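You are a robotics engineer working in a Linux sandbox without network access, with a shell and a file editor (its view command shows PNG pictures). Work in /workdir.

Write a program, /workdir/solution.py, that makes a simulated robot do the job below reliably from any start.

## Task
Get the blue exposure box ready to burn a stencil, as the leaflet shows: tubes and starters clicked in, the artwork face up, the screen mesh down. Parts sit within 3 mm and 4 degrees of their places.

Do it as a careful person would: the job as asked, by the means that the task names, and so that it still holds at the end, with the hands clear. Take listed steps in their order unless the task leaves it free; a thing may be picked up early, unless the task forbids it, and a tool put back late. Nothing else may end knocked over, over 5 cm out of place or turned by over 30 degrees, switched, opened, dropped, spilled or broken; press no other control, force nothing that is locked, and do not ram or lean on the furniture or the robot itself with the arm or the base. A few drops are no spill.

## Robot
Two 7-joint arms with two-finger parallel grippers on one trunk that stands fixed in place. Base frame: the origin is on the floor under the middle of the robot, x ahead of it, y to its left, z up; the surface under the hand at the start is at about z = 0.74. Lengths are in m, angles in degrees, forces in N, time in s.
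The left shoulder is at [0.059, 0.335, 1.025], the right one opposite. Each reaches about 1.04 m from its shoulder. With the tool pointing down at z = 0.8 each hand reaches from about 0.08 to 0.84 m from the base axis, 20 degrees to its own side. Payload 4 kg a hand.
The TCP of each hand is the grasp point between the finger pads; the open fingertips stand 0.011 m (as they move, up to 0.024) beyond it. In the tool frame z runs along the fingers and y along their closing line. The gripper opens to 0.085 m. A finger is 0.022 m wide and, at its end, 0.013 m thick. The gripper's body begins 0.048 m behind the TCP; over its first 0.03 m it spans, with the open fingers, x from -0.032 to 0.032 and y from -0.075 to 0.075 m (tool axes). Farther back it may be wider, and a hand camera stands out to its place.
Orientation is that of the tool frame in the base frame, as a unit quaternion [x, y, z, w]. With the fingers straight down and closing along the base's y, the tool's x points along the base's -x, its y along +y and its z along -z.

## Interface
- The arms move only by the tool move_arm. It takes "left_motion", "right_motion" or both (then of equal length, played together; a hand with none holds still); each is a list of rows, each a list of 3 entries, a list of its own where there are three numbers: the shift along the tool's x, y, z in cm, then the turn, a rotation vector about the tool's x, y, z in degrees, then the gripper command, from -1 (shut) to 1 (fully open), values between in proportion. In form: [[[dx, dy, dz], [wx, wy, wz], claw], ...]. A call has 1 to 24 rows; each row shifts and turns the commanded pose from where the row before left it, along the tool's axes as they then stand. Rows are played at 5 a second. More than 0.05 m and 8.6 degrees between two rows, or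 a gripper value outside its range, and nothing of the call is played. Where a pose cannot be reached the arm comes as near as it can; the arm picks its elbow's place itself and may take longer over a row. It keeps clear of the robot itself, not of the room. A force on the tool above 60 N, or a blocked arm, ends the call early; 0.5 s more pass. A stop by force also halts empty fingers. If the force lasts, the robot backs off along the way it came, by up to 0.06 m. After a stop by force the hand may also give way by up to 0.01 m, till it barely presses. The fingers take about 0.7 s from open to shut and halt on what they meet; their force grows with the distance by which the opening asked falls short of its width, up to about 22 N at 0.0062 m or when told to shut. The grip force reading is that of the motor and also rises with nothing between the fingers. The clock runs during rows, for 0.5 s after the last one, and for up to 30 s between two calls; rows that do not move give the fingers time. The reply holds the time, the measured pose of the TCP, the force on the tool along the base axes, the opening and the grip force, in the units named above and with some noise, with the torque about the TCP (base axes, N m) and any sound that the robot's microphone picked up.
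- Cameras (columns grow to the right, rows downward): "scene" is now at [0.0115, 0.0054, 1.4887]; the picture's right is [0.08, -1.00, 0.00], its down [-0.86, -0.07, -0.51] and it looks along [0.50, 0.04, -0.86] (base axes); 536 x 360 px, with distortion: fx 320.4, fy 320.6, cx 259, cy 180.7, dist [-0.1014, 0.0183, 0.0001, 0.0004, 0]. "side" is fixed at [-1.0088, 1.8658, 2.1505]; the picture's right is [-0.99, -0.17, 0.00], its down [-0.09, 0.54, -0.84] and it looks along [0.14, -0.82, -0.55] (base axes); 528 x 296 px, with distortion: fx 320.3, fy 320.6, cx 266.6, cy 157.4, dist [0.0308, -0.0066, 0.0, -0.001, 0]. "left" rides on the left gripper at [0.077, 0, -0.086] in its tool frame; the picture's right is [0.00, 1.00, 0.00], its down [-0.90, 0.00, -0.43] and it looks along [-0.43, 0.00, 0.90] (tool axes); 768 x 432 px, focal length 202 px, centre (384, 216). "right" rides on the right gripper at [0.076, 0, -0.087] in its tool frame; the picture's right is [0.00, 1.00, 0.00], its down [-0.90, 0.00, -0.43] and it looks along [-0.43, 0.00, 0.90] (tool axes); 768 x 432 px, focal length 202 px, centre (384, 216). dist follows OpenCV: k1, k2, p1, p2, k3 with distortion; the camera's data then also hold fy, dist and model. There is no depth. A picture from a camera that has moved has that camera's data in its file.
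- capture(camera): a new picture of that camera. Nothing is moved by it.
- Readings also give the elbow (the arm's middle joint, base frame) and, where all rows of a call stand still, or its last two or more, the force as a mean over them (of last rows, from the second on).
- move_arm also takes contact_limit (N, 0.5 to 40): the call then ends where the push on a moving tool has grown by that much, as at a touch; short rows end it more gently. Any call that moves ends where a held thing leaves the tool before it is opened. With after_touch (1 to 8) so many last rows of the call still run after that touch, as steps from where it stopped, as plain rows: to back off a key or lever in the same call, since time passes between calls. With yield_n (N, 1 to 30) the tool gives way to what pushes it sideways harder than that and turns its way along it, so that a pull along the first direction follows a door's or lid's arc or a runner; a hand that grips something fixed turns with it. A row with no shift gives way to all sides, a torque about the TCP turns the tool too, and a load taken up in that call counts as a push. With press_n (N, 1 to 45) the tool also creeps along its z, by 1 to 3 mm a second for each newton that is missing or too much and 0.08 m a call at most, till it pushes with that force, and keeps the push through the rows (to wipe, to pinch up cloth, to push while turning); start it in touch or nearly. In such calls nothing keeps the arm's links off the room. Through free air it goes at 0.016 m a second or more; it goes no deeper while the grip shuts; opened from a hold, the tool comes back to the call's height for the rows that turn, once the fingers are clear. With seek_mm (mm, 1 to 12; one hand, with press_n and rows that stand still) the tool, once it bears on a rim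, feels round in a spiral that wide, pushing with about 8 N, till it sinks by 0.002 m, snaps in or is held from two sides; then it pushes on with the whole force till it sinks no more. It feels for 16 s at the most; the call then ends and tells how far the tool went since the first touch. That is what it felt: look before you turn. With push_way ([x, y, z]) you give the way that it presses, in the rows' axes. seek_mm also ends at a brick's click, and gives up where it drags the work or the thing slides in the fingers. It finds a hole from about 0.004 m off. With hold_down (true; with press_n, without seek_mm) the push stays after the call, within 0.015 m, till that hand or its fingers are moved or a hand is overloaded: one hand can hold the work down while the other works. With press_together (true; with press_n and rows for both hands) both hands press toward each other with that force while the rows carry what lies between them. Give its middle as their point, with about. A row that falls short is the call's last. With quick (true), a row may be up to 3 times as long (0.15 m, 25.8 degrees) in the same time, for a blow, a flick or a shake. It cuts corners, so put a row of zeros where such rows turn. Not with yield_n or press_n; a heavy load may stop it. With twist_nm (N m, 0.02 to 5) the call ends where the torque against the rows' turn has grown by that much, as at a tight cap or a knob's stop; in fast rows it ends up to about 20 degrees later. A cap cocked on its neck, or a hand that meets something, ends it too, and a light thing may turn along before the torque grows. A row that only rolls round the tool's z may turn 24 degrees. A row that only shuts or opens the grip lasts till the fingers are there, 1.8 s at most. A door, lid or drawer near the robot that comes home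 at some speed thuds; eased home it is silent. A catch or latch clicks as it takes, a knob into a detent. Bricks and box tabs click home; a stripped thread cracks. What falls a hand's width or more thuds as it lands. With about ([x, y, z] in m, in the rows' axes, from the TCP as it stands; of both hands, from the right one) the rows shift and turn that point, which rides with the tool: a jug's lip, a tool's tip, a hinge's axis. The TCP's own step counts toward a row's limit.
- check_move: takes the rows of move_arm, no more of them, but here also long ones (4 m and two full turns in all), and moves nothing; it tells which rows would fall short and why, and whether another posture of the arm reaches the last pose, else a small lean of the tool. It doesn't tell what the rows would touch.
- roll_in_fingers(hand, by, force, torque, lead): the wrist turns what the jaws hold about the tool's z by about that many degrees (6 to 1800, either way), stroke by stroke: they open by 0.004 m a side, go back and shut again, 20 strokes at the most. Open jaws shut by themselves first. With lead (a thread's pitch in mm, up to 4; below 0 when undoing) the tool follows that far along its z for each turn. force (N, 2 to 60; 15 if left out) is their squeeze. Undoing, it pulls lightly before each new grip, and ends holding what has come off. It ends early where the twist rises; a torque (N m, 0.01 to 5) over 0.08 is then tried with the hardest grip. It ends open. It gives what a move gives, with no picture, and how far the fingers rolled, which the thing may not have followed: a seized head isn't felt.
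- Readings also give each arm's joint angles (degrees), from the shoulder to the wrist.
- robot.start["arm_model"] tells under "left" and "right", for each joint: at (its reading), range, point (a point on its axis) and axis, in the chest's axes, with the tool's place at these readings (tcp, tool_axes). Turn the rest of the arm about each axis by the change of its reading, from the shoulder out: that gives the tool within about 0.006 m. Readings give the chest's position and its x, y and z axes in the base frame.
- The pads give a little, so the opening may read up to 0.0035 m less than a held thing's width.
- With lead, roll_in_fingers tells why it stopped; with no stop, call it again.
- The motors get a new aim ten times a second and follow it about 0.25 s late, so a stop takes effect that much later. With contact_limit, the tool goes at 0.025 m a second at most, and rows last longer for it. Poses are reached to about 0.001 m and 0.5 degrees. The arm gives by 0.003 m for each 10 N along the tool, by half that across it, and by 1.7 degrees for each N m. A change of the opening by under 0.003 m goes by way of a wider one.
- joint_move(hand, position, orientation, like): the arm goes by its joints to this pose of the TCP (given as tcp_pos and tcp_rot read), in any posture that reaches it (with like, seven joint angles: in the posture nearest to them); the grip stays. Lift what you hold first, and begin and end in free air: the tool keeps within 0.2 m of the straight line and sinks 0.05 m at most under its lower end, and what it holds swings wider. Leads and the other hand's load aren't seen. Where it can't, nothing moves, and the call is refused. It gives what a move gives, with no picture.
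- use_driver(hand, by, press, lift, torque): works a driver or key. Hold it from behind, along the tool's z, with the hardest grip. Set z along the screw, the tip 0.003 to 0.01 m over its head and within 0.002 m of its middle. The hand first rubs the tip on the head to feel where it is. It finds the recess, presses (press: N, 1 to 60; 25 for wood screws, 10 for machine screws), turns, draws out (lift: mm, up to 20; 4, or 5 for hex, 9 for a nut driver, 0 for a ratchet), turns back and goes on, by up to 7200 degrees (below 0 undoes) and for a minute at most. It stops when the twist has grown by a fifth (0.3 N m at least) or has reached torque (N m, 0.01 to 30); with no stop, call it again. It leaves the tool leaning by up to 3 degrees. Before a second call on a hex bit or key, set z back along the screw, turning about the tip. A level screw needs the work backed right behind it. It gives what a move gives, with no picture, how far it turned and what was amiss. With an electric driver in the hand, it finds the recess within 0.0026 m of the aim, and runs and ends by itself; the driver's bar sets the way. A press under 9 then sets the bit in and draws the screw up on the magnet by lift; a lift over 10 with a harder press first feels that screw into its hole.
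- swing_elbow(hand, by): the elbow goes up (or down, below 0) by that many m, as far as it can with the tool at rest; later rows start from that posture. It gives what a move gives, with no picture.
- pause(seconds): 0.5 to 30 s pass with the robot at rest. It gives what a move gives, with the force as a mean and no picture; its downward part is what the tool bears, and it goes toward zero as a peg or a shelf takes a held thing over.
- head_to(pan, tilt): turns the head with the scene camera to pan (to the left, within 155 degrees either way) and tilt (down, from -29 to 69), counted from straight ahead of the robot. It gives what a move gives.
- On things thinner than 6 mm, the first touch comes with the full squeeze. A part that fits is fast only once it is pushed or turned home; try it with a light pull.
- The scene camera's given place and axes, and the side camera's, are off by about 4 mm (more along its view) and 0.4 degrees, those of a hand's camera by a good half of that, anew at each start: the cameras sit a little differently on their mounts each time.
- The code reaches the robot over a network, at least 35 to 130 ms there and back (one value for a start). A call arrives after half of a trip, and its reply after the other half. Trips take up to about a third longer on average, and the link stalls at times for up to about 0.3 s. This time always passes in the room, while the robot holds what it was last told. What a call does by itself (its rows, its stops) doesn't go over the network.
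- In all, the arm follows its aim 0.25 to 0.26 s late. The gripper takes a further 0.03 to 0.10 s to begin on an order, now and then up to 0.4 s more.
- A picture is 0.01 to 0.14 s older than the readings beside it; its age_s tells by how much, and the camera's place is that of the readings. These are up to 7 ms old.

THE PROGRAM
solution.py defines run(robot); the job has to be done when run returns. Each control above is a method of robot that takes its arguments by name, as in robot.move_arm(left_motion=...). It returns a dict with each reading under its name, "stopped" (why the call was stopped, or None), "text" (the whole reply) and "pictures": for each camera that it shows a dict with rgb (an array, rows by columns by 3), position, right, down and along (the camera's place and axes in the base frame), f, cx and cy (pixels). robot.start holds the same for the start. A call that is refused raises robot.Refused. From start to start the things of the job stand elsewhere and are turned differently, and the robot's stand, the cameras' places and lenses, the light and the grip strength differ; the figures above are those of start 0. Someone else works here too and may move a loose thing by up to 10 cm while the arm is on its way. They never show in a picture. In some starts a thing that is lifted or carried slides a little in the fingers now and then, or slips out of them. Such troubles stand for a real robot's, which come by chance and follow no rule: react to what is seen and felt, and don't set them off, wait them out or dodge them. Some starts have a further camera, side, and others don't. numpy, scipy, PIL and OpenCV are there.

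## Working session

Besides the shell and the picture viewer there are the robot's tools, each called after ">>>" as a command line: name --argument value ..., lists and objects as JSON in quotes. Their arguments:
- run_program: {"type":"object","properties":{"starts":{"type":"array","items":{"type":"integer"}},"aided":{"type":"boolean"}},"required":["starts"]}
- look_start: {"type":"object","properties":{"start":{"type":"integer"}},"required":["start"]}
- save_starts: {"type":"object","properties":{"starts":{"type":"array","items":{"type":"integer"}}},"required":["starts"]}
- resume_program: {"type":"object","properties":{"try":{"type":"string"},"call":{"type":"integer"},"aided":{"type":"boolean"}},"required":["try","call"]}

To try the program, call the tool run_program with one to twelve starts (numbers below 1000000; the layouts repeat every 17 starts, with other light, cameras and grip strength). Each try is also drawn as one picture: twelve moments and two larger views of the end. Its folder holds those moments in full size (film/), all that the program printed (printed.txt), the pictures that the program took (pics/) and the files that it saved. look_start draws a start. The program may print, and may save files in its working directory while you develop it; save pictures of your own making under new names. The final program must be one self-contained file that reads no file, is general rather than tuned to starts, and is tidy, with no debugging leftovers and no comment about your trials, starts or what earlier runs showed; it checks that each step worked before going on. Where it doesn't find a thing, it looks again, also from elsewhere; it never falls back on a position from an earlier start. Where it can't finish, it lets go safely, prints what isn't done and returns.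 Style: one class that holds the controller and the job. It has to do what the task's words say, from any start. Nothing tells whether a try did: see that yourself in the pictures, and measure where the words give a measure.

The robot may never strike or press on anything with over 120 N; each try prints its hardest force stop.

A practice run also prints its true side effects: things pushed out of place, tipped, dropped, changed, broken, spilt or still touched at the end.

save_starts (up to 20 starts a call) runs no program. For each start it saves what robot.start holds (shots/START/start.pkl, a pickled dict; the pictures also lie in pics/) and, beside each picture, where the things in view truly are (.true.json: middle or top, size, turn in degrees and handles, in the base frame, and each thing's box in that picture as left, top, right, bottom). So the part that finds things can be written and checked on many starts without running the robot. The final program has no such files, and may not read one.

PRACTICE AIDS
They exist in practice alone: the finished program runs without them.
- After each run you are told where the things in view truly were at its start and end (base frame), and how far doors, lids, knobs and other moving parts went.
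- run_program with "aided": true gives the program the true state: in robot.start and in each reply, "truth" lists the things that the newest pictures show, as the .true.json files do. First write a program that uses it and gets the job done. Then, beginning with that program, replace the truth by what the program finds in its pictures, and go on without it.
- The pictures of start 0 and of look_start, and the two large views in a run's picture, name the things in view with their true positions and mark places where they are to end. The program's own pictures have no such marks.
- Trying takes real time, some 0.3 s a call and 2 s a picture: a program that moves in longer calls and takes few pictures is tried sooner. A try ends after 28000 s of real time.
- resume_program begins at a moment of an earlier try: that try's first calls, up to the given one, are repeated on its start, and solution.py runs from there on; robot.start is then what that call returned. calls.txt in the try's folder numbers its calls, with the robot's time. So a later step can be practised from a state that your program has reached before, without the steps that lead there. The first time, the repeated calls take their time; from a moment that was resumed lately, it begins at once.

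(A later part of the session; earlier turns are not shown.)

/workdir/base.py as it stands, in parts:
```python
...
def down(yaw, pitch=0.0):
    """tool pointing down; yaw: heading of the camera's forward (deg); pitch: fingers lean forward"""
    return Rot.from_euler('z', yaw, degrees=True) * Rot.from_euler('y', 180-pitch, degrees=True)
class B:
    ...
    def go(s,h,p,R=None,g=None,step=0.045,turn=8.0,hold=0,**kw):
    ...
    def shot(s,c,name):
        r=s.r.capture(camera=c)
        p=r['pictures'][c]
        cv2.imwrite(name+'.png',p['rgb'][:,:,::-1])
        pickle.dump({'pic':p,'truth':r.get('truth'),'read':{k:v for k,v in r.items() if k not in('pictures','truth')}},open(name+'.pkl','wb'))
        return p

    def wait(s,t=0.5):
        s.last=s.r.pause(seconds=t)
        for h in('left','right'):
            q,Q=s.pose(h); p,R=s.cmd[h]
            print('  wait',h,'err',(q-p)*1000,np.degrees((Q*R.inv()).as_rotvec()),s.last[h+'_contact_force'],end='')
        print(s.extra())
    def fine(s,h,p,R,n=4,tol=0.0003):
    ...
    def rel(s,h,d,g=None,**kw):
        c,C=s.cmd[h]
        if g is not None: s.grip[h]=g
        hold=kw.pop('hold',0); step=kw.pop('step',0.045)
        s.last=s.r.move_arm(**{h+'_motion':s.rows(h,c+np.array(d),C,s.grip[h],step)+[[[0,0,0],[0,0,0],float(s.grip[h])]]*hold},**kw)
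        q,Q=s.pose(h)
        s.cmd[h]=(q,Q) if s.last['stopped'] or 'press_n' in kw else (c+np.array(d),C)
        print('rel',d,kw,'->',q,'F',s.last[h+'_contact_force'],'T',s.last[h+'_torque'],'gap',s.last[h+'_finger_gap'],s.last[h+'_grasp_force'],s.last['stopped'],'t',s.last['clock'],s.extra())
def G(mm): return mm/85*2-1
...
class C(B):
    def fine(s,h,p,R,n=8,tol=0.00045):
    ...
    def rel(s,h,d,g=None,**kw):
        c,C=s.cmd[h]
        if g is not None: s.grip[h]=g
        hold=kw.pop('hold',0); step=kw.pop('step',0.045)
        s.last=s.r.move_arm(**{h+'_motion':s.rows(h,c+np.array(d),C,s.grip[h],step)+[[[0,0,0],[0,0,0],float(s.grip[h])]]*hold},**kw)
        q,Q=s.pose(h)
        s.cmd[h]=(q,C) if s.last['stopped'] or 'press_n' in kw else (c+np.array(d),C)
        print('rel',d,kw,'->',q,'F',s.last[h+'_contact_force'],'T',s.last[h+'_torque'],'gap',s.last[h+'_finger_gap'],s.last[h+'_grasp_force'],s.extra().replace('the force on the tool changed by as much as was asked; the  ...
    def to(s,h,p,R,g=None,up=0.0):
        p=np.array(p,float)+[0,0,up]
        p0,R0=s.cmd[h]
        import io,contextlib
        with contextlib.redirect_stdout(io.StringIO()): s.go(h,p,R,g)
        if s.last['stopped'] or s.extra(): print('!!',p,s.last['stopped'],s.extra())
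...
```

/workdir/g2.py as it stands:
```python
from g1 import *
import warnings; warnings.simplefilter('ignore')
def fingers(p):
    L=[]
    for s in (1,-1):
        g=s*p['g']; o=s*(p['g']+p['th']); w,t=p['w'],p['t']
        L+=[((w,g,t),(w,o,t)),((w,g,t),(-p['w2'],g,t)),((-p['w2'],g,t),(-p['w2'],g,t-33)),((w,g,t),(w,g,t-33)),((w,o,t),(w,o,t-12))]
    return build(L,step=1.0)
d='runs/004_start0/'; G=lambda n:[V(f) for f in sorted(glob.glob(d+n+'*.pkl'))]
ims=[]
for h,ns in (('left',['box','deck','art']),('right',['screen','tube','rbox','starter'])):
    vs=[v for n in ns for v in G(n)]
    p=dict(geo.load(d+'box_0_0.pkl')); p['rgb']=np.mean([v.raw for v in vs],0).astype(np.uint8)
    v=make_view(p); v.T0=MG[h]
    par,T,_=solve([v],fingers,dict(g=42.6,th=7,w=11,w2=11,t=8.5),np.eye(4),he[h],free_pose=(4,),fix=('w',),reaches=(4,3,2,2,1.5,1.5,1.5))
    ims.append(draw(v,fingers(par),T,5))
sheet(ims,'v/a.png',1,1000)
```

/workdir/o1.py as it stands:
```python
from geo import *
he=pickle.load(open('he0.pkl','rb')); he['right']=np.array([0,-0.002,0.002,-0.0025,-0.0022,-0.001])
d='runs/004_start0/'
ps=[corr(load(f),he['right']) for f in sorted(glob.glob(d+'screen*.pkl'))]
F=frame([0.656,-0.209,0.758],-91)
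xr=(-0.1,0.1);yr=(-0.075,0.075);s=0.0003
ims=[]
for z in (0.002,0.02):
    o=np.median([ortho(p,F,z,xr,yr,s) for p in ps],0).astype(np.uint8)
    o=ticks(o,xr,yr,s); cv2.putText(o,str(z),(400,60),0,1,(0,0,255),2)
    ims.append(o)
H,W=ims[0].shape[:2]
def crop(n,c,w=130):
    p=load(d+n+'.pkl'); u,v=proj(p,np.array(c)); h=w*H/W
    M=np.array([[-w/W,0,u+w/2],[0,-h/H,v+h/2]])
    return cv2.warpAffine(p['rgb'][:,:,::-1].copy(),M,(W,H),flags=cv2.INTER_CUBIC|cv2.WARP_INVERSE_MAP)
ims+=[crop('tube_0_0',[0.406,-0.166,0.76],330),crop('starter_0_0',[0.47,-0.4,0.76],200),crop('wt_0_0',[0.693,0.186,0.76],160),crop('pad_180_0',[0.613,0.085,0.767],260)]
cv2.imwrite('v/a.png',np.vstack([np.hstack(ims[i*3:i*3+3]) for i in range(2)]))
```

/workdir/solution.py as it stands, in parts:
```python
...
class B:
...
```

View /workdir/v/a.png

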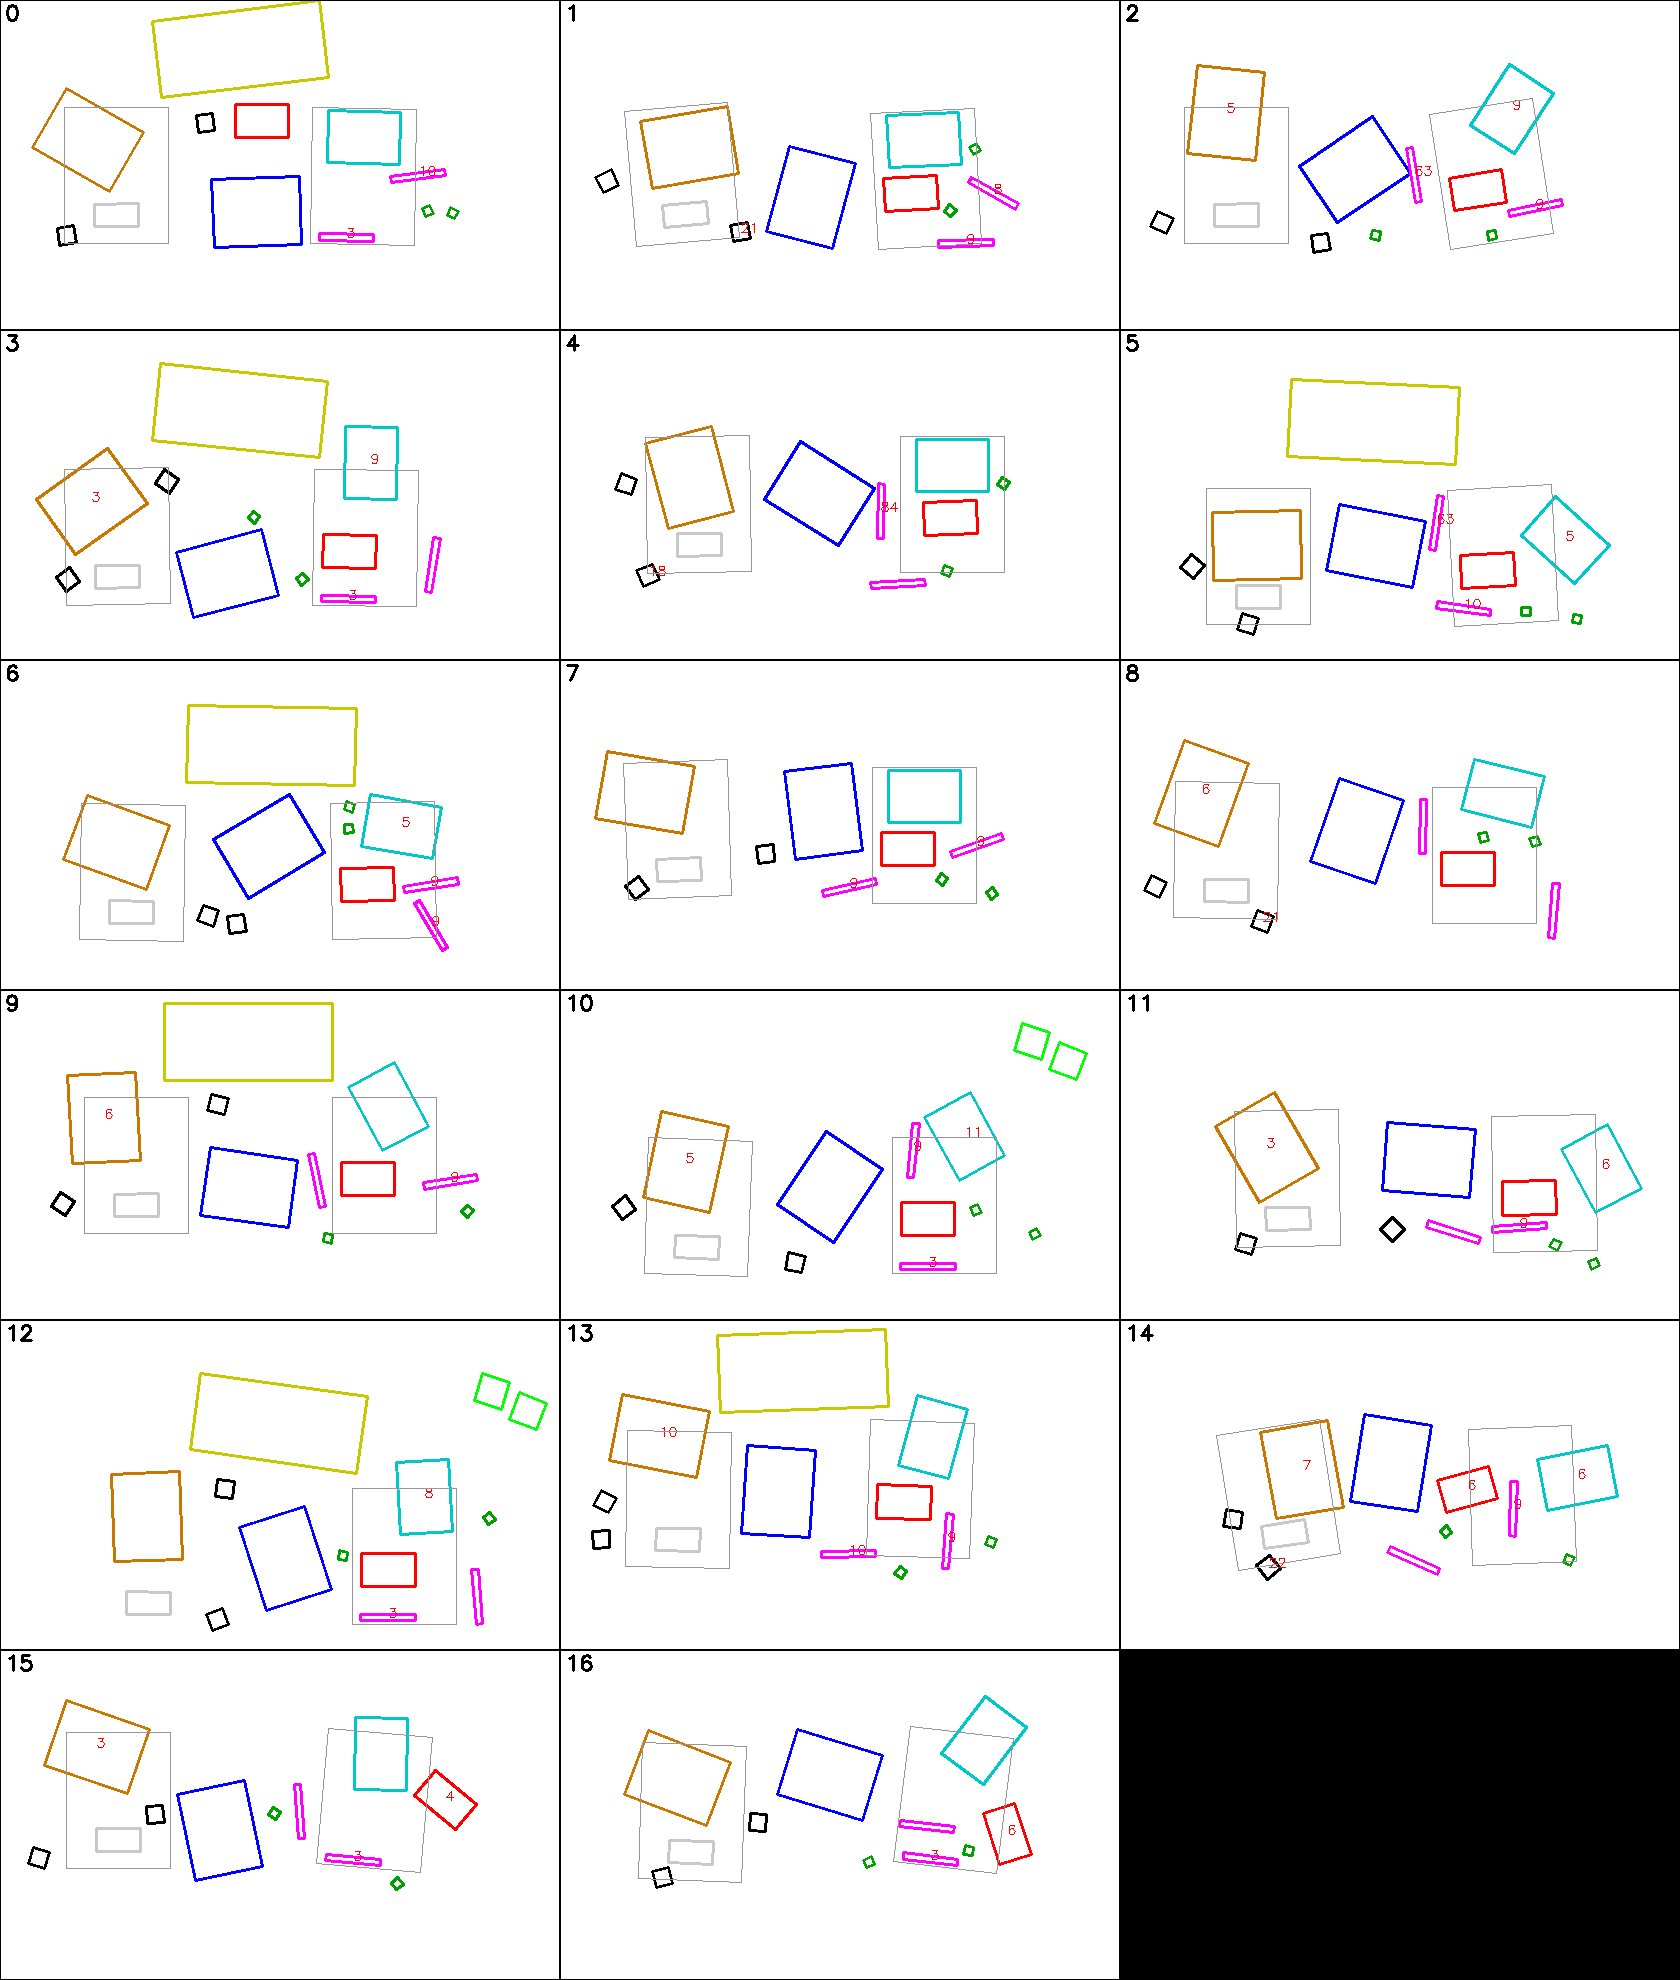

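```bash
cd /workdir; python meas.py 2>&1 | grep -v Warn; cat runs/007_start0/printed.txt | tail -30
```

```text
box n 17275 inl 0.77 mad 0.25 pose [0.4685 0.0578 0.74  ] [91.52  0.    0.  ] he [ 0.14 -0.01  0.06] [-0.52  4.42 -1.42]
    {'y1': 3.9, 'y2': 46.0, 'ex0': 69.2, 'ex1': 79.9, 'ew': 11.4, 'floor': 15.0, 'ez': 43.5, 'bx0': 52.4, 'bz': 24.9, 'jx0': 57.5, 'jx1': 63.1, 'jy0': 8.6, 'jy1': 11.4, 'jz': 34.1, 'ix': 104.2, 'iy': 79.1, 'sx': 45.2, 'sy': -46.4, 'bore': 11.2, 'sr': 14.7, 'sz': 22.5}
box n 5118 inl 0.22 mad 0.60 pose [0.4685 0.0581 0.74  ] [91.17  0.    0.  ] he [-0.33  0.05  0.28] [-2.54 -0.41  0.87]
    {'y1': 3.9, 'y2': 46.0, 'ex0': 69.2, 'ex1': 79.9, 'ew': 11.4, 'floor': 15.0, 'ez': 43.5, 'bx0': 52.4, 'bz': 24.9, 'jx0': 57.5, 'jx1': 63.1, 'jy0': 8.6, 'jy1': 11.4, 'jz': 34.1, 'ix': 104.2, 'iy': 79.1, 'sx': 45.2, 'sy': -46.4, 'bore': 11.2, 'sr': 14.7, 'sz': 22.5}
deck n 7370 inl 0.79 mad 0.27 pose [0.6495 0.4801 0.758 ] [-119.91    0.      0.  ] he [ 0.14 -0.01  0.06] [-0.52  4.42 -1.42]
    {'top': 13.1, 'under': 5.0, 'cx0': 91.8, 'cx1': 104.7, 'cy': 39.6, 'sx0': 50.7, 'sx1': 85.2, 'sy0': 66.8, 'sy1': 78.2, 'sz': 22.0, 'rx': 55.7, 'ry': 28.7, 'nx': 16.0, 'ny': 46.0, 'wx': 50.2, 'wy': 23.0, 'ledge': 6.2}
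screen n 3952 inl 0.40 mad 0.34 pose [ 0.6542 -0.2097  0.758 ] [-90.9   0.    0. ] he [-0.33  0.05  0.28] [-2.54 -0.41  0.87]
    {'ix': 66.3, 'iy': 42.4, 'mx': 63.8, 'my': 38.3, 'mz': 2.2}
pad n 1208 inl 0.72 mad 0.25 pose [0.6122 0.0856 0.74  ] [89.77  0.    0.  ] he [ 0.14 -0.01  0.06] [-0.52  4.42 -1.42]
    {'foam': 12.9, 'top': 22.1, 'fx': 65.7, 'fy': 41.0, 'kr': 8.6, 'px': 42.4, 'pr': 3.9, 'pz': 47.1}
weight n 531 inl 0.75 mad 0.27 pose [0.6929 0.1857 0.74  ] [0. 0. 0.] he [ 0.14 -0.01  0.06] [-0.52  4.42 -1.42]
    {'bore': 5.5, 'r': 21.0}
starter n 324 inl 0.55 mad 0.29 pose [ 0.4666 -0.4315  0.74  ] [0. 0. 0.] he [-0.33  0.05  0.28] [-2.54 -0.41  0.87]
    {'r': 9.9}
tube n 826 inl 0.73 mad 0.20 pose [ 0.4062 -0.1634  0.7595] [-90.97  90.     0.  ] he [-0.33  0.05  0.28] [-2.54 -0.41  0.87]
    {'r': 7.4, 'c': 7.4, 'g': 59.8}
art n 1806 inl 0.92 mad 0.18 pose [0.4615 0.4102 0.758 ] [-89.98   0.     0.  ] he [ 0.14 -0.01  0.06] [-0.52  4.42 -1.42]
    {'x': 25.3, 'r': 22.0, 'ri': 18.4}
rel [0, 0, 0.08] {} -> [0.4267 0.0555 0.8645] F [-0.4, -0.6, -0.5] T [0.03, 0.03, 0.0] gap 0.0265 0.1 
  fine 1 [0.2 0.1 0.4]
rel [0, 0, 0] {} -> [ 0.4719 -0.3692  0.7841] F [-0.2, -0.2, -0.2] T [-0.02, -0.02, -0.01] gap 0.0211 22.0 
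rel [0, 0, 0.08] {} -> [ 0.4725 -0.3713  0.8651] F [0.2, 0.1, -0.7] T [0.03, 0.02, 0.03] gap 0.0211 21.6 
!! [0.5161 0.0138 0.8115] None heard: snap
  fine 7 [-0.  -0.6 -0.2]
seat [0.5161 0.0138 0.7995]
rel [0, 0, -0.02] {'contact_limit': 3} -> [0.5164 0.0142 0.8058] F [-0.5, -0.7, -0.6] T [0.01, 0.0, 0.0] gap 0.0211 21.9 stopped in row 5 (right hand): touch
rel [0, 0, 0] {'press_n': 20, 'seek_mm': 3} -> [0.5158 0.0138 0.799 ] F [0.0, 0.7, 1.0] T [-0.02, 0.0, -0.01] gap 0.0211 22.1 the right tool went since the first touch: [-0.0005, 0.0001, -0.0008] / heard: snap / stopped in row 3 (right hand): it sank and bears again, or is held from two sides; the commanded pose is now the measured one
rel [0, 0, 0.0008] {} -> [0.5159 0.0138 0.799 ] F [-2.3, -0.4, -1.6] T [-0.02, 0.05, -0.02] gap 0.0211 22.2 
rel [0, 0, 0.0008] {} -> [0.5158 0.0138 0.799 ] F [0.2, 1.1, -6.0] T [-0.05, 0.01, 0.04] gap 0.0211 21.9 
rel [0, 0, 0.0008] {} -> [0.5161 0.0141 0.8026] F [-1.1, 0.6, -0.8] T [0.0, 0.02, 0.01] gap 0.0211 21.7 heard: pop
rel [0, 0, 0.0008] {} -> [0.5161 0.014  0.8017] F [-1.0, 0.2, 0.2] T [-0.01, -0.04, -0.01] gap 0.0211 21.8 
rel [0, 0, -0.002] {} -> [0.516  0.0143 0.8007] F [-1.0, -1.6, -0.1] T [-0.07, 0.01, -0.02] gap 0.0211 21.4 
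rel [0, 0, 0] {} -> [0.516  0.0144 0.8007] F [0.1, 0.1, 0.0] T [-0.01, 0.02, -0.01] gap 0.0307 0.0 
rel [0, 0, 0.08] {} -> [0.5159 0.0112 0.8833] F [-0.3, -0.6, -0.5] T [0.06, -0.03, -0.01] gap 0.0307 0.1 
  fine 7 [-0.5 -0.1 -0.7]
rel [0, 0, 0] {} -> [ 0.4677 -0.4319  0.7853] F [-0.1, 0.5, -0.1] T [0.04, 0.02, 0.03] gap 0.0209 22.0 
rel [0, 0, 0.08] {} -> [ 0.4685 -0.4301  0.8634] F [0.0, 0.3, -0.6] T [-0.01, 0.02, 0.04] gap 0.0209 22.2 
  fine 6 [ 0.3  0.3 -0.5]
seat [0.5137 0.1042 0.7995]
rel [0, 0, -0.02] {'contact_limit': 3} -> [0.5147 0.1039 0.8004] F [1.2, -1.7, -2.3] T [0.06, -0.01, 0.03] gap 0.0209 22.0 heard: snap / stopped in row 8 (right hand): touch
rel [0, 0, 0] {'press_n': 20, 'seek_mm': 3} -> [0.5133 0.103  0.8   ] F [0.2, -0.4, -0.3] T [0.02, -0.06, -0.03] gap 0.0209 21.5 the right tool went since the first touch: [-0.0012, -0.0012, -0.0006] / stopped in row 3 (right hand): it sank and bears again, or is held from two sides; the commanded pose is now the measured one
rel [0, 0, 0.0008] {} -> [0.5133 0.103  0.8   ] F [0.3, 0.8, -3.2] T [0.06, 0.0, 0.03] gap 0.0209 21.5 
rel [0, 0, 0.0008] {} -> [0.5133 0.103  0.8   ] F [-0.1, 0.5, -5.6] T [0.04, -0.05, 0.01] gap 0.0209 21.7 
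rel [0, 0, 0.0008] {} -> [0.5131 0.1024 0.8016] F [-0.7, -0.4, 0.0] T [0.02, 0.01, 0.02] gap 0.0209 21.4 heard: pop
rel [0, 0, 0.0008] {} -> [0.5134 0.1024 0.8024] F [-0.3, -1.1, -0.8] T [0.04, 0.01, 0.01] gap 0.0209 22.3 
rel [0, 0, -0.002] {} -> [0.5131 0.1024 0.8019] F [-0.3, -1.0, 0.5] T [0.03, -0.02, -0.04] gap 0.0209 22.0 
rel [0, 0, 0] {} -> [0.5132 0.1024 0.8019] F [-0.3, -0.2, 0.4] T [0.02, 0.01, -0.01] gap 0.031 0.1 
rel [0, 0, 0.08] {} -> [0.5122 0.1061 0.8816] F [0.1, 0.3, 0.0] T [0.0, 0.01, 0.03] gap 0.031 0.1 
```

```bash
cd /workdir; cat > body.py <<'E'
def tip(g): return (10.8+57.5*(np.sqrt(1-((g/2-5.7)/57.5)**2)-0.768))/1000
def run(robot):
    b=C(robot)
    Rb=Rot.from_euler('z',91.52,degrees=True); c=np.array([0.4685,0.0578,0.74])
    def truth(name):
        r=robot.capture(camera='scene')
        for t in r['truth']:
            if t['name']==name: print('   TRUTH',t)
    def move(h,name,src,yaw,at,tyaw,gap,opn,rel,seat,dyaw,over=0.01,tname=None):
        Rs=Rot.from_euler('z',yaw,degrees=True)
        at=np.array(at)/1000+[0,0,tip(gap)]
        p=np.array(src)+Rs.apply(at); R=down(yaw+tyaw)
        b.to(h,p,R,G(opn),0.12); b.shot(h,name+'_pre'); b.to(h,p,R,None,0.02); b.rel(h,[0,0,-0.02],contact_limit=4,step=0.005); b.fine(h,p,R); b.rel(h,[0,0,0],-1); b.rel(h,[0,0,0.03],hold=3); b.shot(h,name+'_lift')
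        b.to(h,[p[0],p[1],0.96],R); b.wait(); b.shot(h,name+'_held'); truth(tname)
        Rd=Rot.from_euler('z',91.52+dyaw,degrees=True)
        q=c+Rb.apply(np.array(seat)/1000)+Rd.apply(at); R=down(91.52+dyaw+tyaw)
        b.to(h,[q[0],q[1],0.96],R); b.to(h,q,R,up=over+0.02); b.fine(h,q+[0,0,over+0.01],R); b.shot(h,name+'_near'); truth(tname)
        print('seat',q)
        b.rel(h,[0,0,-over-0.02],contact_limit=5,step=0.003); b.wait()
        b.rel(h,[0,0,0],G(rel)); b.rel(h,[0,0,0.1]); b.shot(h,name+'_after'); truth(tname)
        b.to(h,[q[0],q[1],0.98],R)
    b.go('right',[0.45,-0.3,1.05])
    move('left','deck',[0.6495,0.4801,0.758],-119.91,[0,65.5,2],90+90,39,58,50,[0,0,57],-180,tname='window deck')
    move('left','art',[0.4615,0.4102,0.758],-90,[0,0,0.5],180,56,72,64,[0,0,63.2],-180,tname='artwork plate')
    b.go('left',[0.45,0.4,1.05])
    move('right','screen',[0.656,-0.209,0.758],-90.9,[0,-54,5],0,22,40,32,[0,0,70],-180,tname='coated screen')
    move('right','pad',[0.698,0.045,0.74],90,[0,0,32],-180,17,40,30,[0,0,70.5],0,over=0.02,tname='pressure pad')
    b.go('right',[0.45,-0.3,1.05])
    move('left','w1',[0.6929,0.1857,0.74],0,[0,0,4],90,42,62,52,[42.3,0,92.5],-91.52,over=0.025,tname='ring weight')
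    move('left','w2',[0.411,0.533,0.748],0,[0,0,4],90,42,62,52,[-42.3,0,92.5],-91.52,over=0.025,tname='ring weight')
E
cat base.py body.py > solution.py
```

```text
(no output)
```

>>> run_program --starts '[0]' --aided true

```text
start 0: the program ran to its end; ended at 201 s after 189 calls; force stops 0; side effects: none; picture: runs/008_start0/film.png
truly, at the start (base frame, m): exposure box middle [0.469, 0.058, 0.771], turned 92.0 degrees; window deck middle [0.65, 0.48, 0.773], turned -120.0 degrees; artwork plate middle [0.462, 0.41, 0.761], turned -90.0 degrees; coated screen middle [0.656, -0.209, 0.768], turned -91.0 degrees; pressure pad middle [0.698, 0.045, 0.767], turned 90.0 degrees; ring weight middle [0.411, 0.533, 0.758], turned 10.0 degrees; ring weight middle [0.693, 0.186, 0.75], turned 7.0 degrees; lamp tube middle [0.406, -0.166, 0.76], turned -91.0 degrees; lamp tube middle [0.56, -0.345, 0.755], turned 97.0 degrees; lamp starter middle [0.467, -0.432, 0.758], turned 155.0 degrees; lamp starter middle [0.472, -0.369, 0.758], turned 23.0 degrees; lamp board middle [0.559, -0.208, 0.75], turned -91.0 degrees; deck board middle [0.562, 0.41, 0.749], turned -90.0 degrees; leaflet middle [0.877, 0.099, 0.873], turned -83.0 degrees
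truly, at the end (base frame, m): exposure box middle [0.469, 0.058, 0.771], turned 92.0 degrees; window deck middle [0.468, 0.057, 0.81], turned -88.0 degrees; artwork plate middle [0.461, 0.411, 0.761], turned -98.0 degrees; coated screen middle [0.468, 0.057, 0.818], turned -88.0 degrees; pressure pad middle [0.741, 0.04, 0.767], turned 93.0 degrees; ring weight middle [0.47, 0.017, 0.82], turned 12.0 degrees; ring weight middle [0.469, 0.1, 0.82], turned 15.0 degrees; lamp tube middle [0.406, -0.166, 0.76], turned -91.0 degrees; lamp tube middle [0.56, -0.345, 0.755], turned 97.0 degrees; lamp starter middle [0.467, -0.432, 0.758], turned 155.0 degrees; lamp starter middle [0.472, -0.369, 0.758], turned 23.0 degrees; lamp board middle [0.559, -0.208, 0.75], turned -91.0 degrees; leaflet middle [0.877, 0.099, 0.873], turned -83.0 degrees
 right err [-27.6  -9.1 -41.1] [ 0.8296 -1.4476 -0.0613] [-0.3, -0.1, 0.6]
rel [0, 0, 0] {} -> [0.4686 0.0999 0.8485] F [0.3, 0.9, 0.0] T [-0.02, -0.03, -0.03] gap 0.053 0.0 
rel [0, 0, 0.1] {} -> [0.4663 0.0983 0.9483] F [-0.6, -0.1, 0.1] T [0.04, -0.01, 0.0] gap 0.053 0.1 
   TRUTH {'name': 'ring weight', 'centre': [0.411, 0.533, 0.758], 'size': [0.042, 0.042, 0.02], 'yaw': 10.0, 'tilt': 0, 'foot_top_z': [0.748, 0.768]}
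   TRUTH {'name': 'ring weight', 'centre': [0.469, 0.1, 0.82], 'size': [0.042, 0.042, 0.02], 'yaw': 15.0, 'tilt': 0, 'foot_top_z': [0.81, 0.83]}
rel [0, 0, -0.02] {'contact_limit': 4} -> [0.4126 0.5331 0.7734] F [0.2, 0.3, 0.1] T [-0.01, -0.02, -0.03] gap 0.0623 0.0 
  fine 7 [ 0.   0.6 -0.6]
rel [0, 0, 0] {} -> [0.4105 0.5326 0.7744] F [-1.1, -0.4, -0.6] T [-0.01, 0.04, -0.01] gap 0.0411 21.5 
rel [0, 0, 0.03] {} -> [0.4108 0.5323 0.8052] F [0.0, -0.4, -2.2] T [0.0, 0.03, 0.01] gap 0.0411 21.9 
  wait left err [1.7 2.6 2.3] [-0.      0.     -0.3242] [0.6, -0.6, -1.8]  wait right err [-27.6  -9.1 -41. ] [ 0.8296 -1.4476 -0.0613] [-0.5, -0.3, 0.7]
   TRUTH {'name': 'ring weight', 'centre': [0.413, 0.536, 0.946], 'size': [0.042, 0.042, 0.02], 'yaw': 10.0, 'tilt': 0, 'foot_top_z': [0.936, 0.956]}
   TRUTH {'name': 'ring weight', 'centre': [0.469, 0.1, 0.82], 'size': [0.042, 0.042, 0.02], 'yaw': 15.0, 'tilt': 0, 'foot_top_z': [0.81, 0.83]}
  fine 5 [ 0.  -0.4  0.7]
   TRUTH {'name': 'ring weight', 'centre': [0.47, 0.016, 0.876], 'size': [0.042, 0.042, 0.02], 'yaw': 10.0, 'tilt': 0, 'foot_top_z': [0.866, 0.887]}
   TRUTH {'name': 'ring weight', 'centre': [0.469, 0.1, 0.82], 'size': [0.042, 0.042, 0.02], 'yaw': 15.0, 'tilt': 0, 'foot_top_z': [0.81, 0.83]}
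seat [0.4696 0.0155 0.8586]
rel [0, 0, -0.045] {'contact_limit': 5} -> [0.47   0.0164 0.8478] F [0.6, 0.2, -1.0] T [-0.02, 0.0, -0.02] gap 0.0411 21.8 
  wait left err [0.003  0.8745 0.3849] [ 0.0808 -0.0813 -0.6483] [-0.4, 0.5, -2.3]  wait right err [-27.6  -9.1 -41.1] [ 0.9095 -1.3655 -0.0613] [0.3, -1.2, 1.0]
rel [0, 0, 0] {} -> [0.4701 0.0162 0.8485] F [0.9, 0.0, 0.1] T [-0.02, -0.01, 0.0] gap 0.052 0.1 
rel [0, 0, 0.1] {} -> [0.4699 0.0133 0.9471] F [0.2, 0.5, -0.5] T [0.03, 0.01, -0.02] gap 0.052 0.1 
   TRUTH {'name': 'ring weight', 'centre': [0.47, 0.017, 0.82], 'size': [0.042, 0.042, 0.02], 'yaw': 12.0, 'tilt': 0, 'foot_top_z': [0.81, 0.83]}
   TRUTH {'name': 'ring weight', 'centre': [0.469, 0.1, 0.82], 'size': [0.042, 0.042, 0.02], 'yaw': 15.0, 'tilt': 0, 'foot_top_z': [0.81, 0.83]}
```

```bash
cd /workdir; cut -c1-330 runs/008_start0/printed.txt | head -64
```

```text
go right [ 0.45 -0.3   1.05] err mm [ 1.3 -0.5  2.9] deg [ 0.2292 -0.2292  0.    ] F [0.2, 0.2, 0.3] gap 0.0853 J [-37  20 -56  91  16  78 159] None t 1.2 
rel [0, 0, -0.02] {'contact_limit': 4} -> [0.7057 0.4485 0.783 ] F [0.5, 0.1, 0.0] T [-0.01, 0.03, 0.03] gap 0.0584 0.0 
  fine 1 [-0.4  0.  -0.8]
rel [0, 0, 0] {} -> [0.7066 0.4474 0.7831] F [0.1, 0.0, 0.9] T [-0.04, -0.02, 0.0] gap 0.0389 21.9 
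rel [0, 0, 0.03] {} -> [0.7036 0.4478 0.8127] F [-0.2, 0.4, -1.8] T [-0.08, -0.15, 0.01] gap 0.0389 22.0 
  wait left err [-1.876  -3.7391  0.3   ] [0.0991 0.0573 0.0106] [-0.1, -0.1, -2.8]  wait right err [ 2.1 -0.1  2.8] [0. 0. 0.] [-0.3, 0.1, 0.9]
   TRUTH {'name': 'window deck', 'centre': [0.648, 0.476, 0.951], 'size': [0.22, 0.17, 0.031], 'yaw': -120.0, 'tilt': 0, 'foot_top_z': [0.935, 0.967]}
  fine 3 [-0.3  0.1 -0.2]
   TRUTH {'name': 'window deck', 'centre': [0.469, 0.057, 0.832], 'size': [0.22, 0.17, 0.031], 'yaw': -88.0, 'tilt': 1, 'foot_top_z': [0.816, 0.849]}
seat [0.534  0.0595 0.8215]
rel [0, 0, -0.03] {'contact_limit': 5} -> [0.534  0.0593 0.8234] F [-0.3, -0.2, 0.5] T [-0.04, -0.27, -0.02] gap 0.0389 22.3 stopped in row 9 (left hand): touch
  wait left err [-0.1  0.   0.3] [ 0.1643 -0.1594 -0.0431] [3.0, -0.3, 1.1]  wait right err [ 1.3 -0.1  2.4] [0. 0. 0.] [-0.5, 0.6, -0.3]
rel [0, 0, 0] {} -> [0.5335 0.0592 0.8228] F [-0.1, 0.3, -0.1] T [-0.01, 0.01, -0.01] gap 0.0501 0.1 
rel [0, 0, 0.1] {} -> [0.5325 0.0614 0.9207] F [-0.7, -0.3, 0.1] T [-0.02, 0.06, 0.02] gap 0.0501 0.1 
   TRUTH {'name': 'window deck', 'centre': [0.468, 0.057, 0.81], 'size': [0.22, 0.17, 0.031], 'yaw': -88.0, 'tilt': 0, 'foot_top_z': [0.795, 0.826]}
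rel [0, 0, -0.02] {'contact_limit': 4} -> [0.4622 0.4096 0.7775] F [-0.1, 0.5, 0.0] T [0.0, 0.03, 0.02] gap 0.0726 0.0 
  fine 3 [ 0.2  0.3 -0.6]
rel [0, 0, 0] {} -> [0.4614 0.4099 0.7789] F [-0.4, 0.8, 2.7] T [-0.02, 0.05, 0.0] gap 0.0558 22.1 
rel [0, 0, 0.03] {} -> [0.4621 0.4118 0.8084] F [0.1, -0.3, -0.5] T [0.0, 0.04, 0.01] gap 0.0558 22.0 
!! [0.4615 0.4102 0.96  ] stopped in row 4 (left hand): the held thing left the tool; the commanded pose is now the measured one heard: thud / stopped in row 4 (left hand): the held thing left the tool; the commanded pose is now the measured one
  wait left err [0.  0.1 0. ] [0. 0. 0.] [0.5, -0.3, -0.5]  wait right err [ 1.2 -0.1  2.4] [0. 0. 0.] [-0.6, 0.0, 0.8]
   TRUTH {'name': 'artwork plate', 'centre': [0.461, 0.411, 0.761], 'size': [0.11, 0.056, 0.006], 'yaw': -98.0, 'tilt': 0, 'foot_top_z': [0.758, 0.764]}
  fine 4 [-0.1  0.2 -0.2]
   TRUTH {'name': 'artwork plate', 'centre': [0.461, 0.411, 0.761], 'size': [0.11, 0.056, 0.006], 'yaw': -98.0, 'tilt': 0, 'foot_top_z': [0.758, 0.764]}
seat [0.4685 0.0578 0.8233]
rel [0, 0, -0.03] {'contact_limit': 5} -> [0.4686 0.0577 0.8125] F [0.5, 0.1, 0.5] T [0.02, 0.01, -0.01] gap 0.0002 17.9 
  wait left err [-0.94   -0.12    0.1094] [-0.1643  0.16    0.2012] [0.7, 0.5, -0.3]  wait right err [ 1.2 -0.1  2.5] [0. 0. 0.] [0.4, -0.5, 0.0]
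rel [0, 0, 0] {} -> [0.4685 0.0574 0.813 ] F [-0.1, 0.6, -1.1] T [-0.02, -0.03, 0.0] gap 0.0639 0.1 
rel [0, 0, 0.1] {} -> [0.4684 0.0562 0.9148] F [-0.2, -0.3, -1.5] T [-0.04, -0.03, -0.01] gap 0.0639 0.0 
   TRUTH {'name': 'artwork plate', 'centre': [0.461, 0.411, 0.761], 'size': [0.11, 0.056, 0.006], 'yaw': -98.0, 'tilt': 0, 'foot_top_z': [0.758, 0.764]}
go left [0.45 0.4  1.05] err mm [ 2.3  0.4 -1.8] deg [-0.1619 -0.0021 -0.3053] F [0.2, 0.1, -0.1] gap 0.0639 J [-28  14 -22  91   6  76  94] None t 62.7 
rel [0, 0, -0.02] {'contact_limit': 4} -> [ 0.6039 -0.2084  0.7895] F [0.0, -0.2, -0.2] T [0.04, 0.03, -0.02] gap 0.0405 0.0 
  fine 1 [ 0.1  0.2 -0.4]
rel [0, 0, 0] {} -> [ 0.602  -0.2073  0.7874] F [0.1, -0.2, 1.3] T [-0.03, 0.05, 0.05] gap 0.0222 21.9 
rel [0, 0, 0.03] {} -> [ 0.6022 -0.208   0.8177] F [0.2, 0.7, -0.6] T [-0.03, 0.08, -0.03] gap 0.0222 21.4 
  wait left err [ 2.2  0.4 -1.7] [-0.1619 -0.0021 -0.3053] [0.0, 0.0, -0.3]  wait right err [0.8933 0.8518 3.9   ] [0.0816 0.0803 0.0092] [-0.4, 0.0, -1.9]
   TRUTH {'name': 'coated screen', 'centre': [0.657, -0.209, 0.945], 'size': [0.18, 0.13, 0.02], 'yaw': -91.0, 'tilt': 0, 'foot_top_z': [0.934, 0.955]}
  fine 7 [ 0.1  0.4 -0.3]
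   TRUTH {'name': 'coated screen', 'centre': [0.468, 0.057, 0.84], 'size': [0.18, 0.13, 0.02], 'yaw': -88.0, 'tilt': 0, 'foot_top_z': [0.829, 0.85]}
seat [0.4145 0.0564 0.8389]
rel [0, 0, -0.03] {'contact_limit': 5} -> [0.4138 0.0562 0.8372] F [0.3, 0.2, -0.1] T [0.12, -0.06, 0.01] gap 0.0222 21.8 stopped in row 10 (right hand): touch
  wait left err [ 2.   0.  -1.7] [-0.1619 -0.0021 -0.3053] [0.5, 1.2, 0.7]  wait right err [ 0.1 -0.1 -0.1] [ 0.0841 -0.2421 -0.1227] [0.2, 0.2, 0.0]
rel [0, 0, 0] {} -> [0.414  0.0562 0.8372] F [0.2, 0.6, 0.6] T [-0.03, -0.01, 0.02] gap 0.0322 0.1 
rel [0, 0, 0.1] {} -> [0.4127 0.0577 0.9359] F [0.1, 0.4, -0.4] T [-0.02, -0.02, -0.05] gap 0.0322 0.1 
   TRUTH {'name': 'coated screen', 'centre': [0.468, 0.057, 0.818], 'size': [0.18, 0.13, 0.02], 'yaw': -88.0, 'tilt': 0, 'foot_top_z': [0.808, 0.828]}
!! [0.698  0.045  0.9161] None right hand out of reach, approached as far as the arm can: row 7 (row 7: joint 4 at its end (1 is at the shoulder); short by 0.043 m and 0.0 degrees)
rel [0, 0, -0.02] {'contact_limit': 4} -> [0.6569 0.0487 0.811 ] F [0.2, -0.2, -1.0] T [0.01, -0.05, 0.02] gap 0.0406 0.2 stopped in row 5 (right hand): touch
  fine 7 [1.  2.  0.3]
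rel [0, 0, 0] {} -> [0.697  0.043  0.7958] F [-0.3, 0.0, -0.8] T [0.0, -0.03, 0.0] gap 0.0002 16.3 
rel [0, 0, 0.03] {} -> [0.697  0.043  0.7958] F [0.8, -0.3, -0.4] T [0.03, -0.02, 0.0] gap 0.0002 16.4 right hand out of reach, approached as far as the arm can: row 1 (row 1: joint 4 at its end (1 is at the shoulder); short by 0.029 m and 0.0 degrees)
  wait left err [ 2.   0.  -1.7] [-0.1619 -0.0021 -0.3053] [0.4, 0.0, -0.4]  wait right err [-26.5 -11.2 -26.3] [ 0.8103 -1.6207  0.1621] [-0.1, -0.5, 0.5]
   TRUTH {'name': 'pressure pad', 'centre': [0.741, 0.04, 0.767], 'size': [0.133, 0.083, 0.055], 'yaw': 93.0, 'tilt': 0, 'foot_top_z': [0.74, 0.795]}
  fine 5 [ 0.2 -0.3 -0.5]
   TRUTH {'name': 'pressure pad', 'centre': [0.741, 0.04, 0.767], 'size': [0.133, 0.083, 0.055], 'yaw': 93.0, 'tilt': 0, 'foot_top_z': [0.74, 0.795]}
seat [0.4685 0.0578 0.8666]
rel [0, 0, -0.04] {'contact_limit': 5} -> [0.4699 0.0579 0.8557] F [0.5, 0.4, 0.3] T [0.04, 0.0, 0.0] gap 0.0002 16.1 
  wait left err [ 2.   0.  -1.7] [-0.1619 -0.0021 -0.3053] [-0.4, 0.1, 0.3]  wait right err [-22.32    -8.36   -32.0359] [ 0.9088 -1.3659 -0.1246] [0.1, 0.3, 0.0]
rel [0, 0, 0] {} -> [0.47   0.0581 0.8562] F [0.4, 0.2, -0.4] T [0.02, 0.01, -0.02] gap 0.0299 0.0 
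rel [0, 0, 0.1] {} -> [0.4678 0.0588 0.9571] F [0.8, 0.3, -0.4] T [-0.01, 0.01, 0.0] gap 0.0299 0.0 
   TRUTH {'name': 'pressure pad', 'centre': [0.741, 0.04, 0.767], 'size': [0.133, 0.083, 0.055], 'yaw': 93.0, 'tilt': 0, 'foot_top_z': [0.74, 0.795]}
go right [ 0.45 -0.3   1.05] err mm [-27.4  -9.2 -40.9] deg [ 0.8296 -1.4476 -0.0613] F [-0.2, -0.8, -0.8] gap 0.0299 J [ -6   9 -10 104   1  66  87] None t 132.2 
rel [0, 0, -0.02] {'contact_limit': 4} -> [0.6937 0.1847 0.7648] F [-0.2, -1.2, 0.2] T [0.01, 0.02, 0.02] gap 0.0623 0.0 
  fine 1 [0.4 0.2 0.1]
rel [0, 0, 0] {} -> [0.6928 0.1854 0.7661] F [0.7, -0.1, -0.2] T [0.0, 0.05, 0.02] gap 0.0416 21.6 
```

View /workdir/runs/008_start0/film.png

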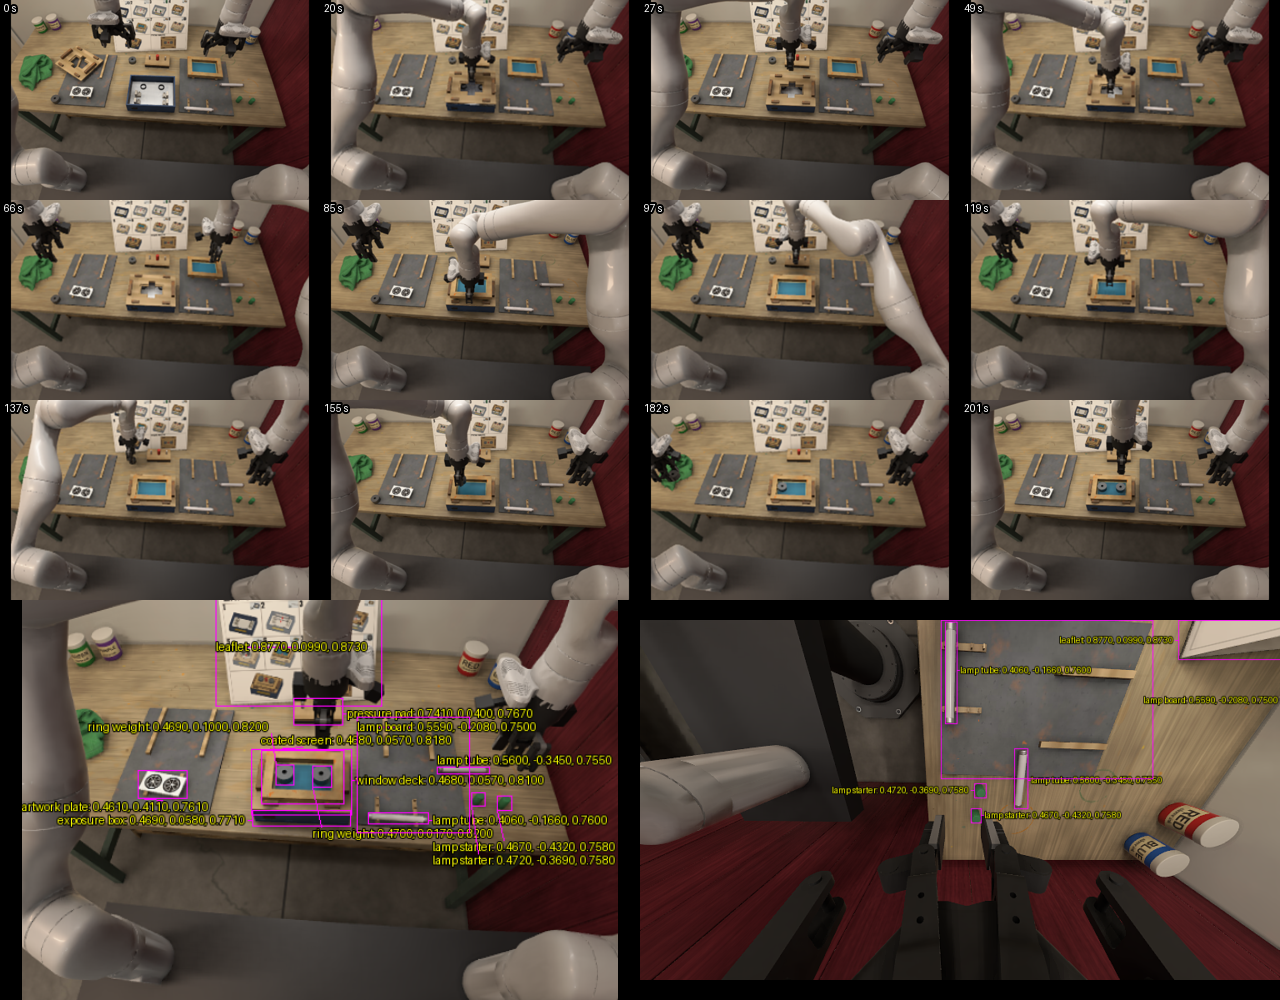

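```bash
cd /workdir
mkdir -p old; mv ba.py m2.py m3.py o1.py g2.py old/
cat > collect.py <<'E'
import numpy as np, cv2, pickle
from scipy.spatial.transform import Rotation
SIDE={'left':1,'right':-1}
def pose(place=(0,0,0), yaw=0.0, turn=None):
    T=np.eye(4); T[:3,:3]=Rotation.from_euler('z',yaw,degrees=True).as_matrix() if turn is None else turn; T[:3,3]=place
    return T
DOWN=np.diag([-1.0,1,-1])
def tool(place,yaw,lean=(0,0)):
    return pose(place,turn=pose(yaw=yaw)[:3,:3]@Rotation.from_rotvec([*lean,0],degrees=True).as_matrix()@DOWN)
def split(T):
    q=Rotation.from_matrix(T[:3,:3]@DOWN).as_quat(); yaw=np.degrees(2*np.arctan2(q[2],q[3]))
    return yaw,Rotation.from_matrix(pose(yaw=-yaw)[:3,:3]@T[:3,:3]@DOWN).as_rotvec(degrees=True)[:2]
def wrap(a): return (a+180)%360-180
class J:
    def __init__(s,r): s.r=r; s.last=r.start; s.n=0
    def T(s,h): return pose(s.last[h+'_tcp_pos'],turn=Rotation.from_quat(s.last[h+'_tcp_rot']).as_matrix())
    def az(s,h,p): return np.degrees(np.arctan2(p[1]-0.335*SIDE[h],p[0]-0.059))
    def go(s,h,B):
        A=s.T(h); (ya,la),(yb,lb)=split(A),split(B); pa,pb=A[:3,3],B[:3,3]
        j=-SIDE[h]*s.last[h+'_joint angles'][6]
        ya=s.az(h,pa)+180+j+wrap(ya-s.az(h,pa)-180-j); yb=s.az(h,pb)+180+wrap(yb-s.az(h,pb)-180)
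        n=int(max(np.linalg.norm(pb-pa)/0.04,(abs(yb-ya)+np.linalg.norm(lb-la))/8))+1
        P=[tool(pa+(pb-pa)*t,ya+(yb-ya)*t,la+(lb-la)*t) for t in np.linspace(0,1,n+1)]
        rows=[]
        for a,b in zip(P,P[1:]):
            d=np.linalg.inv(a)@b; rows.append([(d[:3,3]*100).tolist(),Rotation.from_matrix(d[:3,:3]).as_rotvec(degrees=True).tolist(),1.0])
        rows+=[[[0,0,0],[0,0,0],1.0]]
        for i in range(0,len(rows),24): s.last=s.r.move_arm(**{h+'_motion':rows[i:i+24]})
        print(h,pb.round(2),round(yb),((s.T(h)[:3,3]-pb)*1000).round(1),np.round(s.last[h+'_joint angles']),s.last[h+'_elbow'],s.last['stopped'],[l for l in s.last['text'].split('\n') if 'reach' in l or 'leant' in l])
    def shot(s,h,name):
        r=s.r.capture(camera=h)
        pickle.dump({'pic':r['pictures'][h],'truth':r.get('truth'),'read':{k:v for k,v in s.last.items() if k not in('pictures','truth')},'hand':h},open('%02d_%s_%s.pkl'%(s.n,name,h),'wb')); s.n+=1
def run(robot):
    s=J(robot)
    box=np.array([t for t in robot.start['truth'] if t['name']=='exposure box'][0]['centre'])
    s.go('right',tool([0.4,-0.4,1.05],-90))
    for h,ys in (('left',(0.5,0.3,0.1)),('right',(-0.42,-0.22,-0.02))):
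        k=SIDE[h]
        for i,y in enumerate(ys):
            for x in ((0.48,0.52),(0.52,0.48))[i%2]:
                s.go(h,tool([x,y,1.05],90*k)); s.shot(h,'survey')
        az=s.az(h,box); u=np.array([np.cos(np.radians(az)),np.sin(np.radians(az)),0])
        r=np.linalg.norm(box[:2]-[0.059,0.335*k]); c=box-u*max(0,r-0.62)
        for j7,lean in ((110,0),(35,0),(-35,0),(-110,0)):
            yaw=az+180-k*j7; f=np.array([np.cos(np.radians(yaw)),np.sin(np.radians(yaw)),0])
            s.go(h,tool([*(c+0.03*f)[:2],0.95],yaw)); s.shot(h,'box')
        s.go(h,tool([0.4,0.42*k,1.05],-90*k))
E
cp collect.py solution.py
```

```text
(no output)
```

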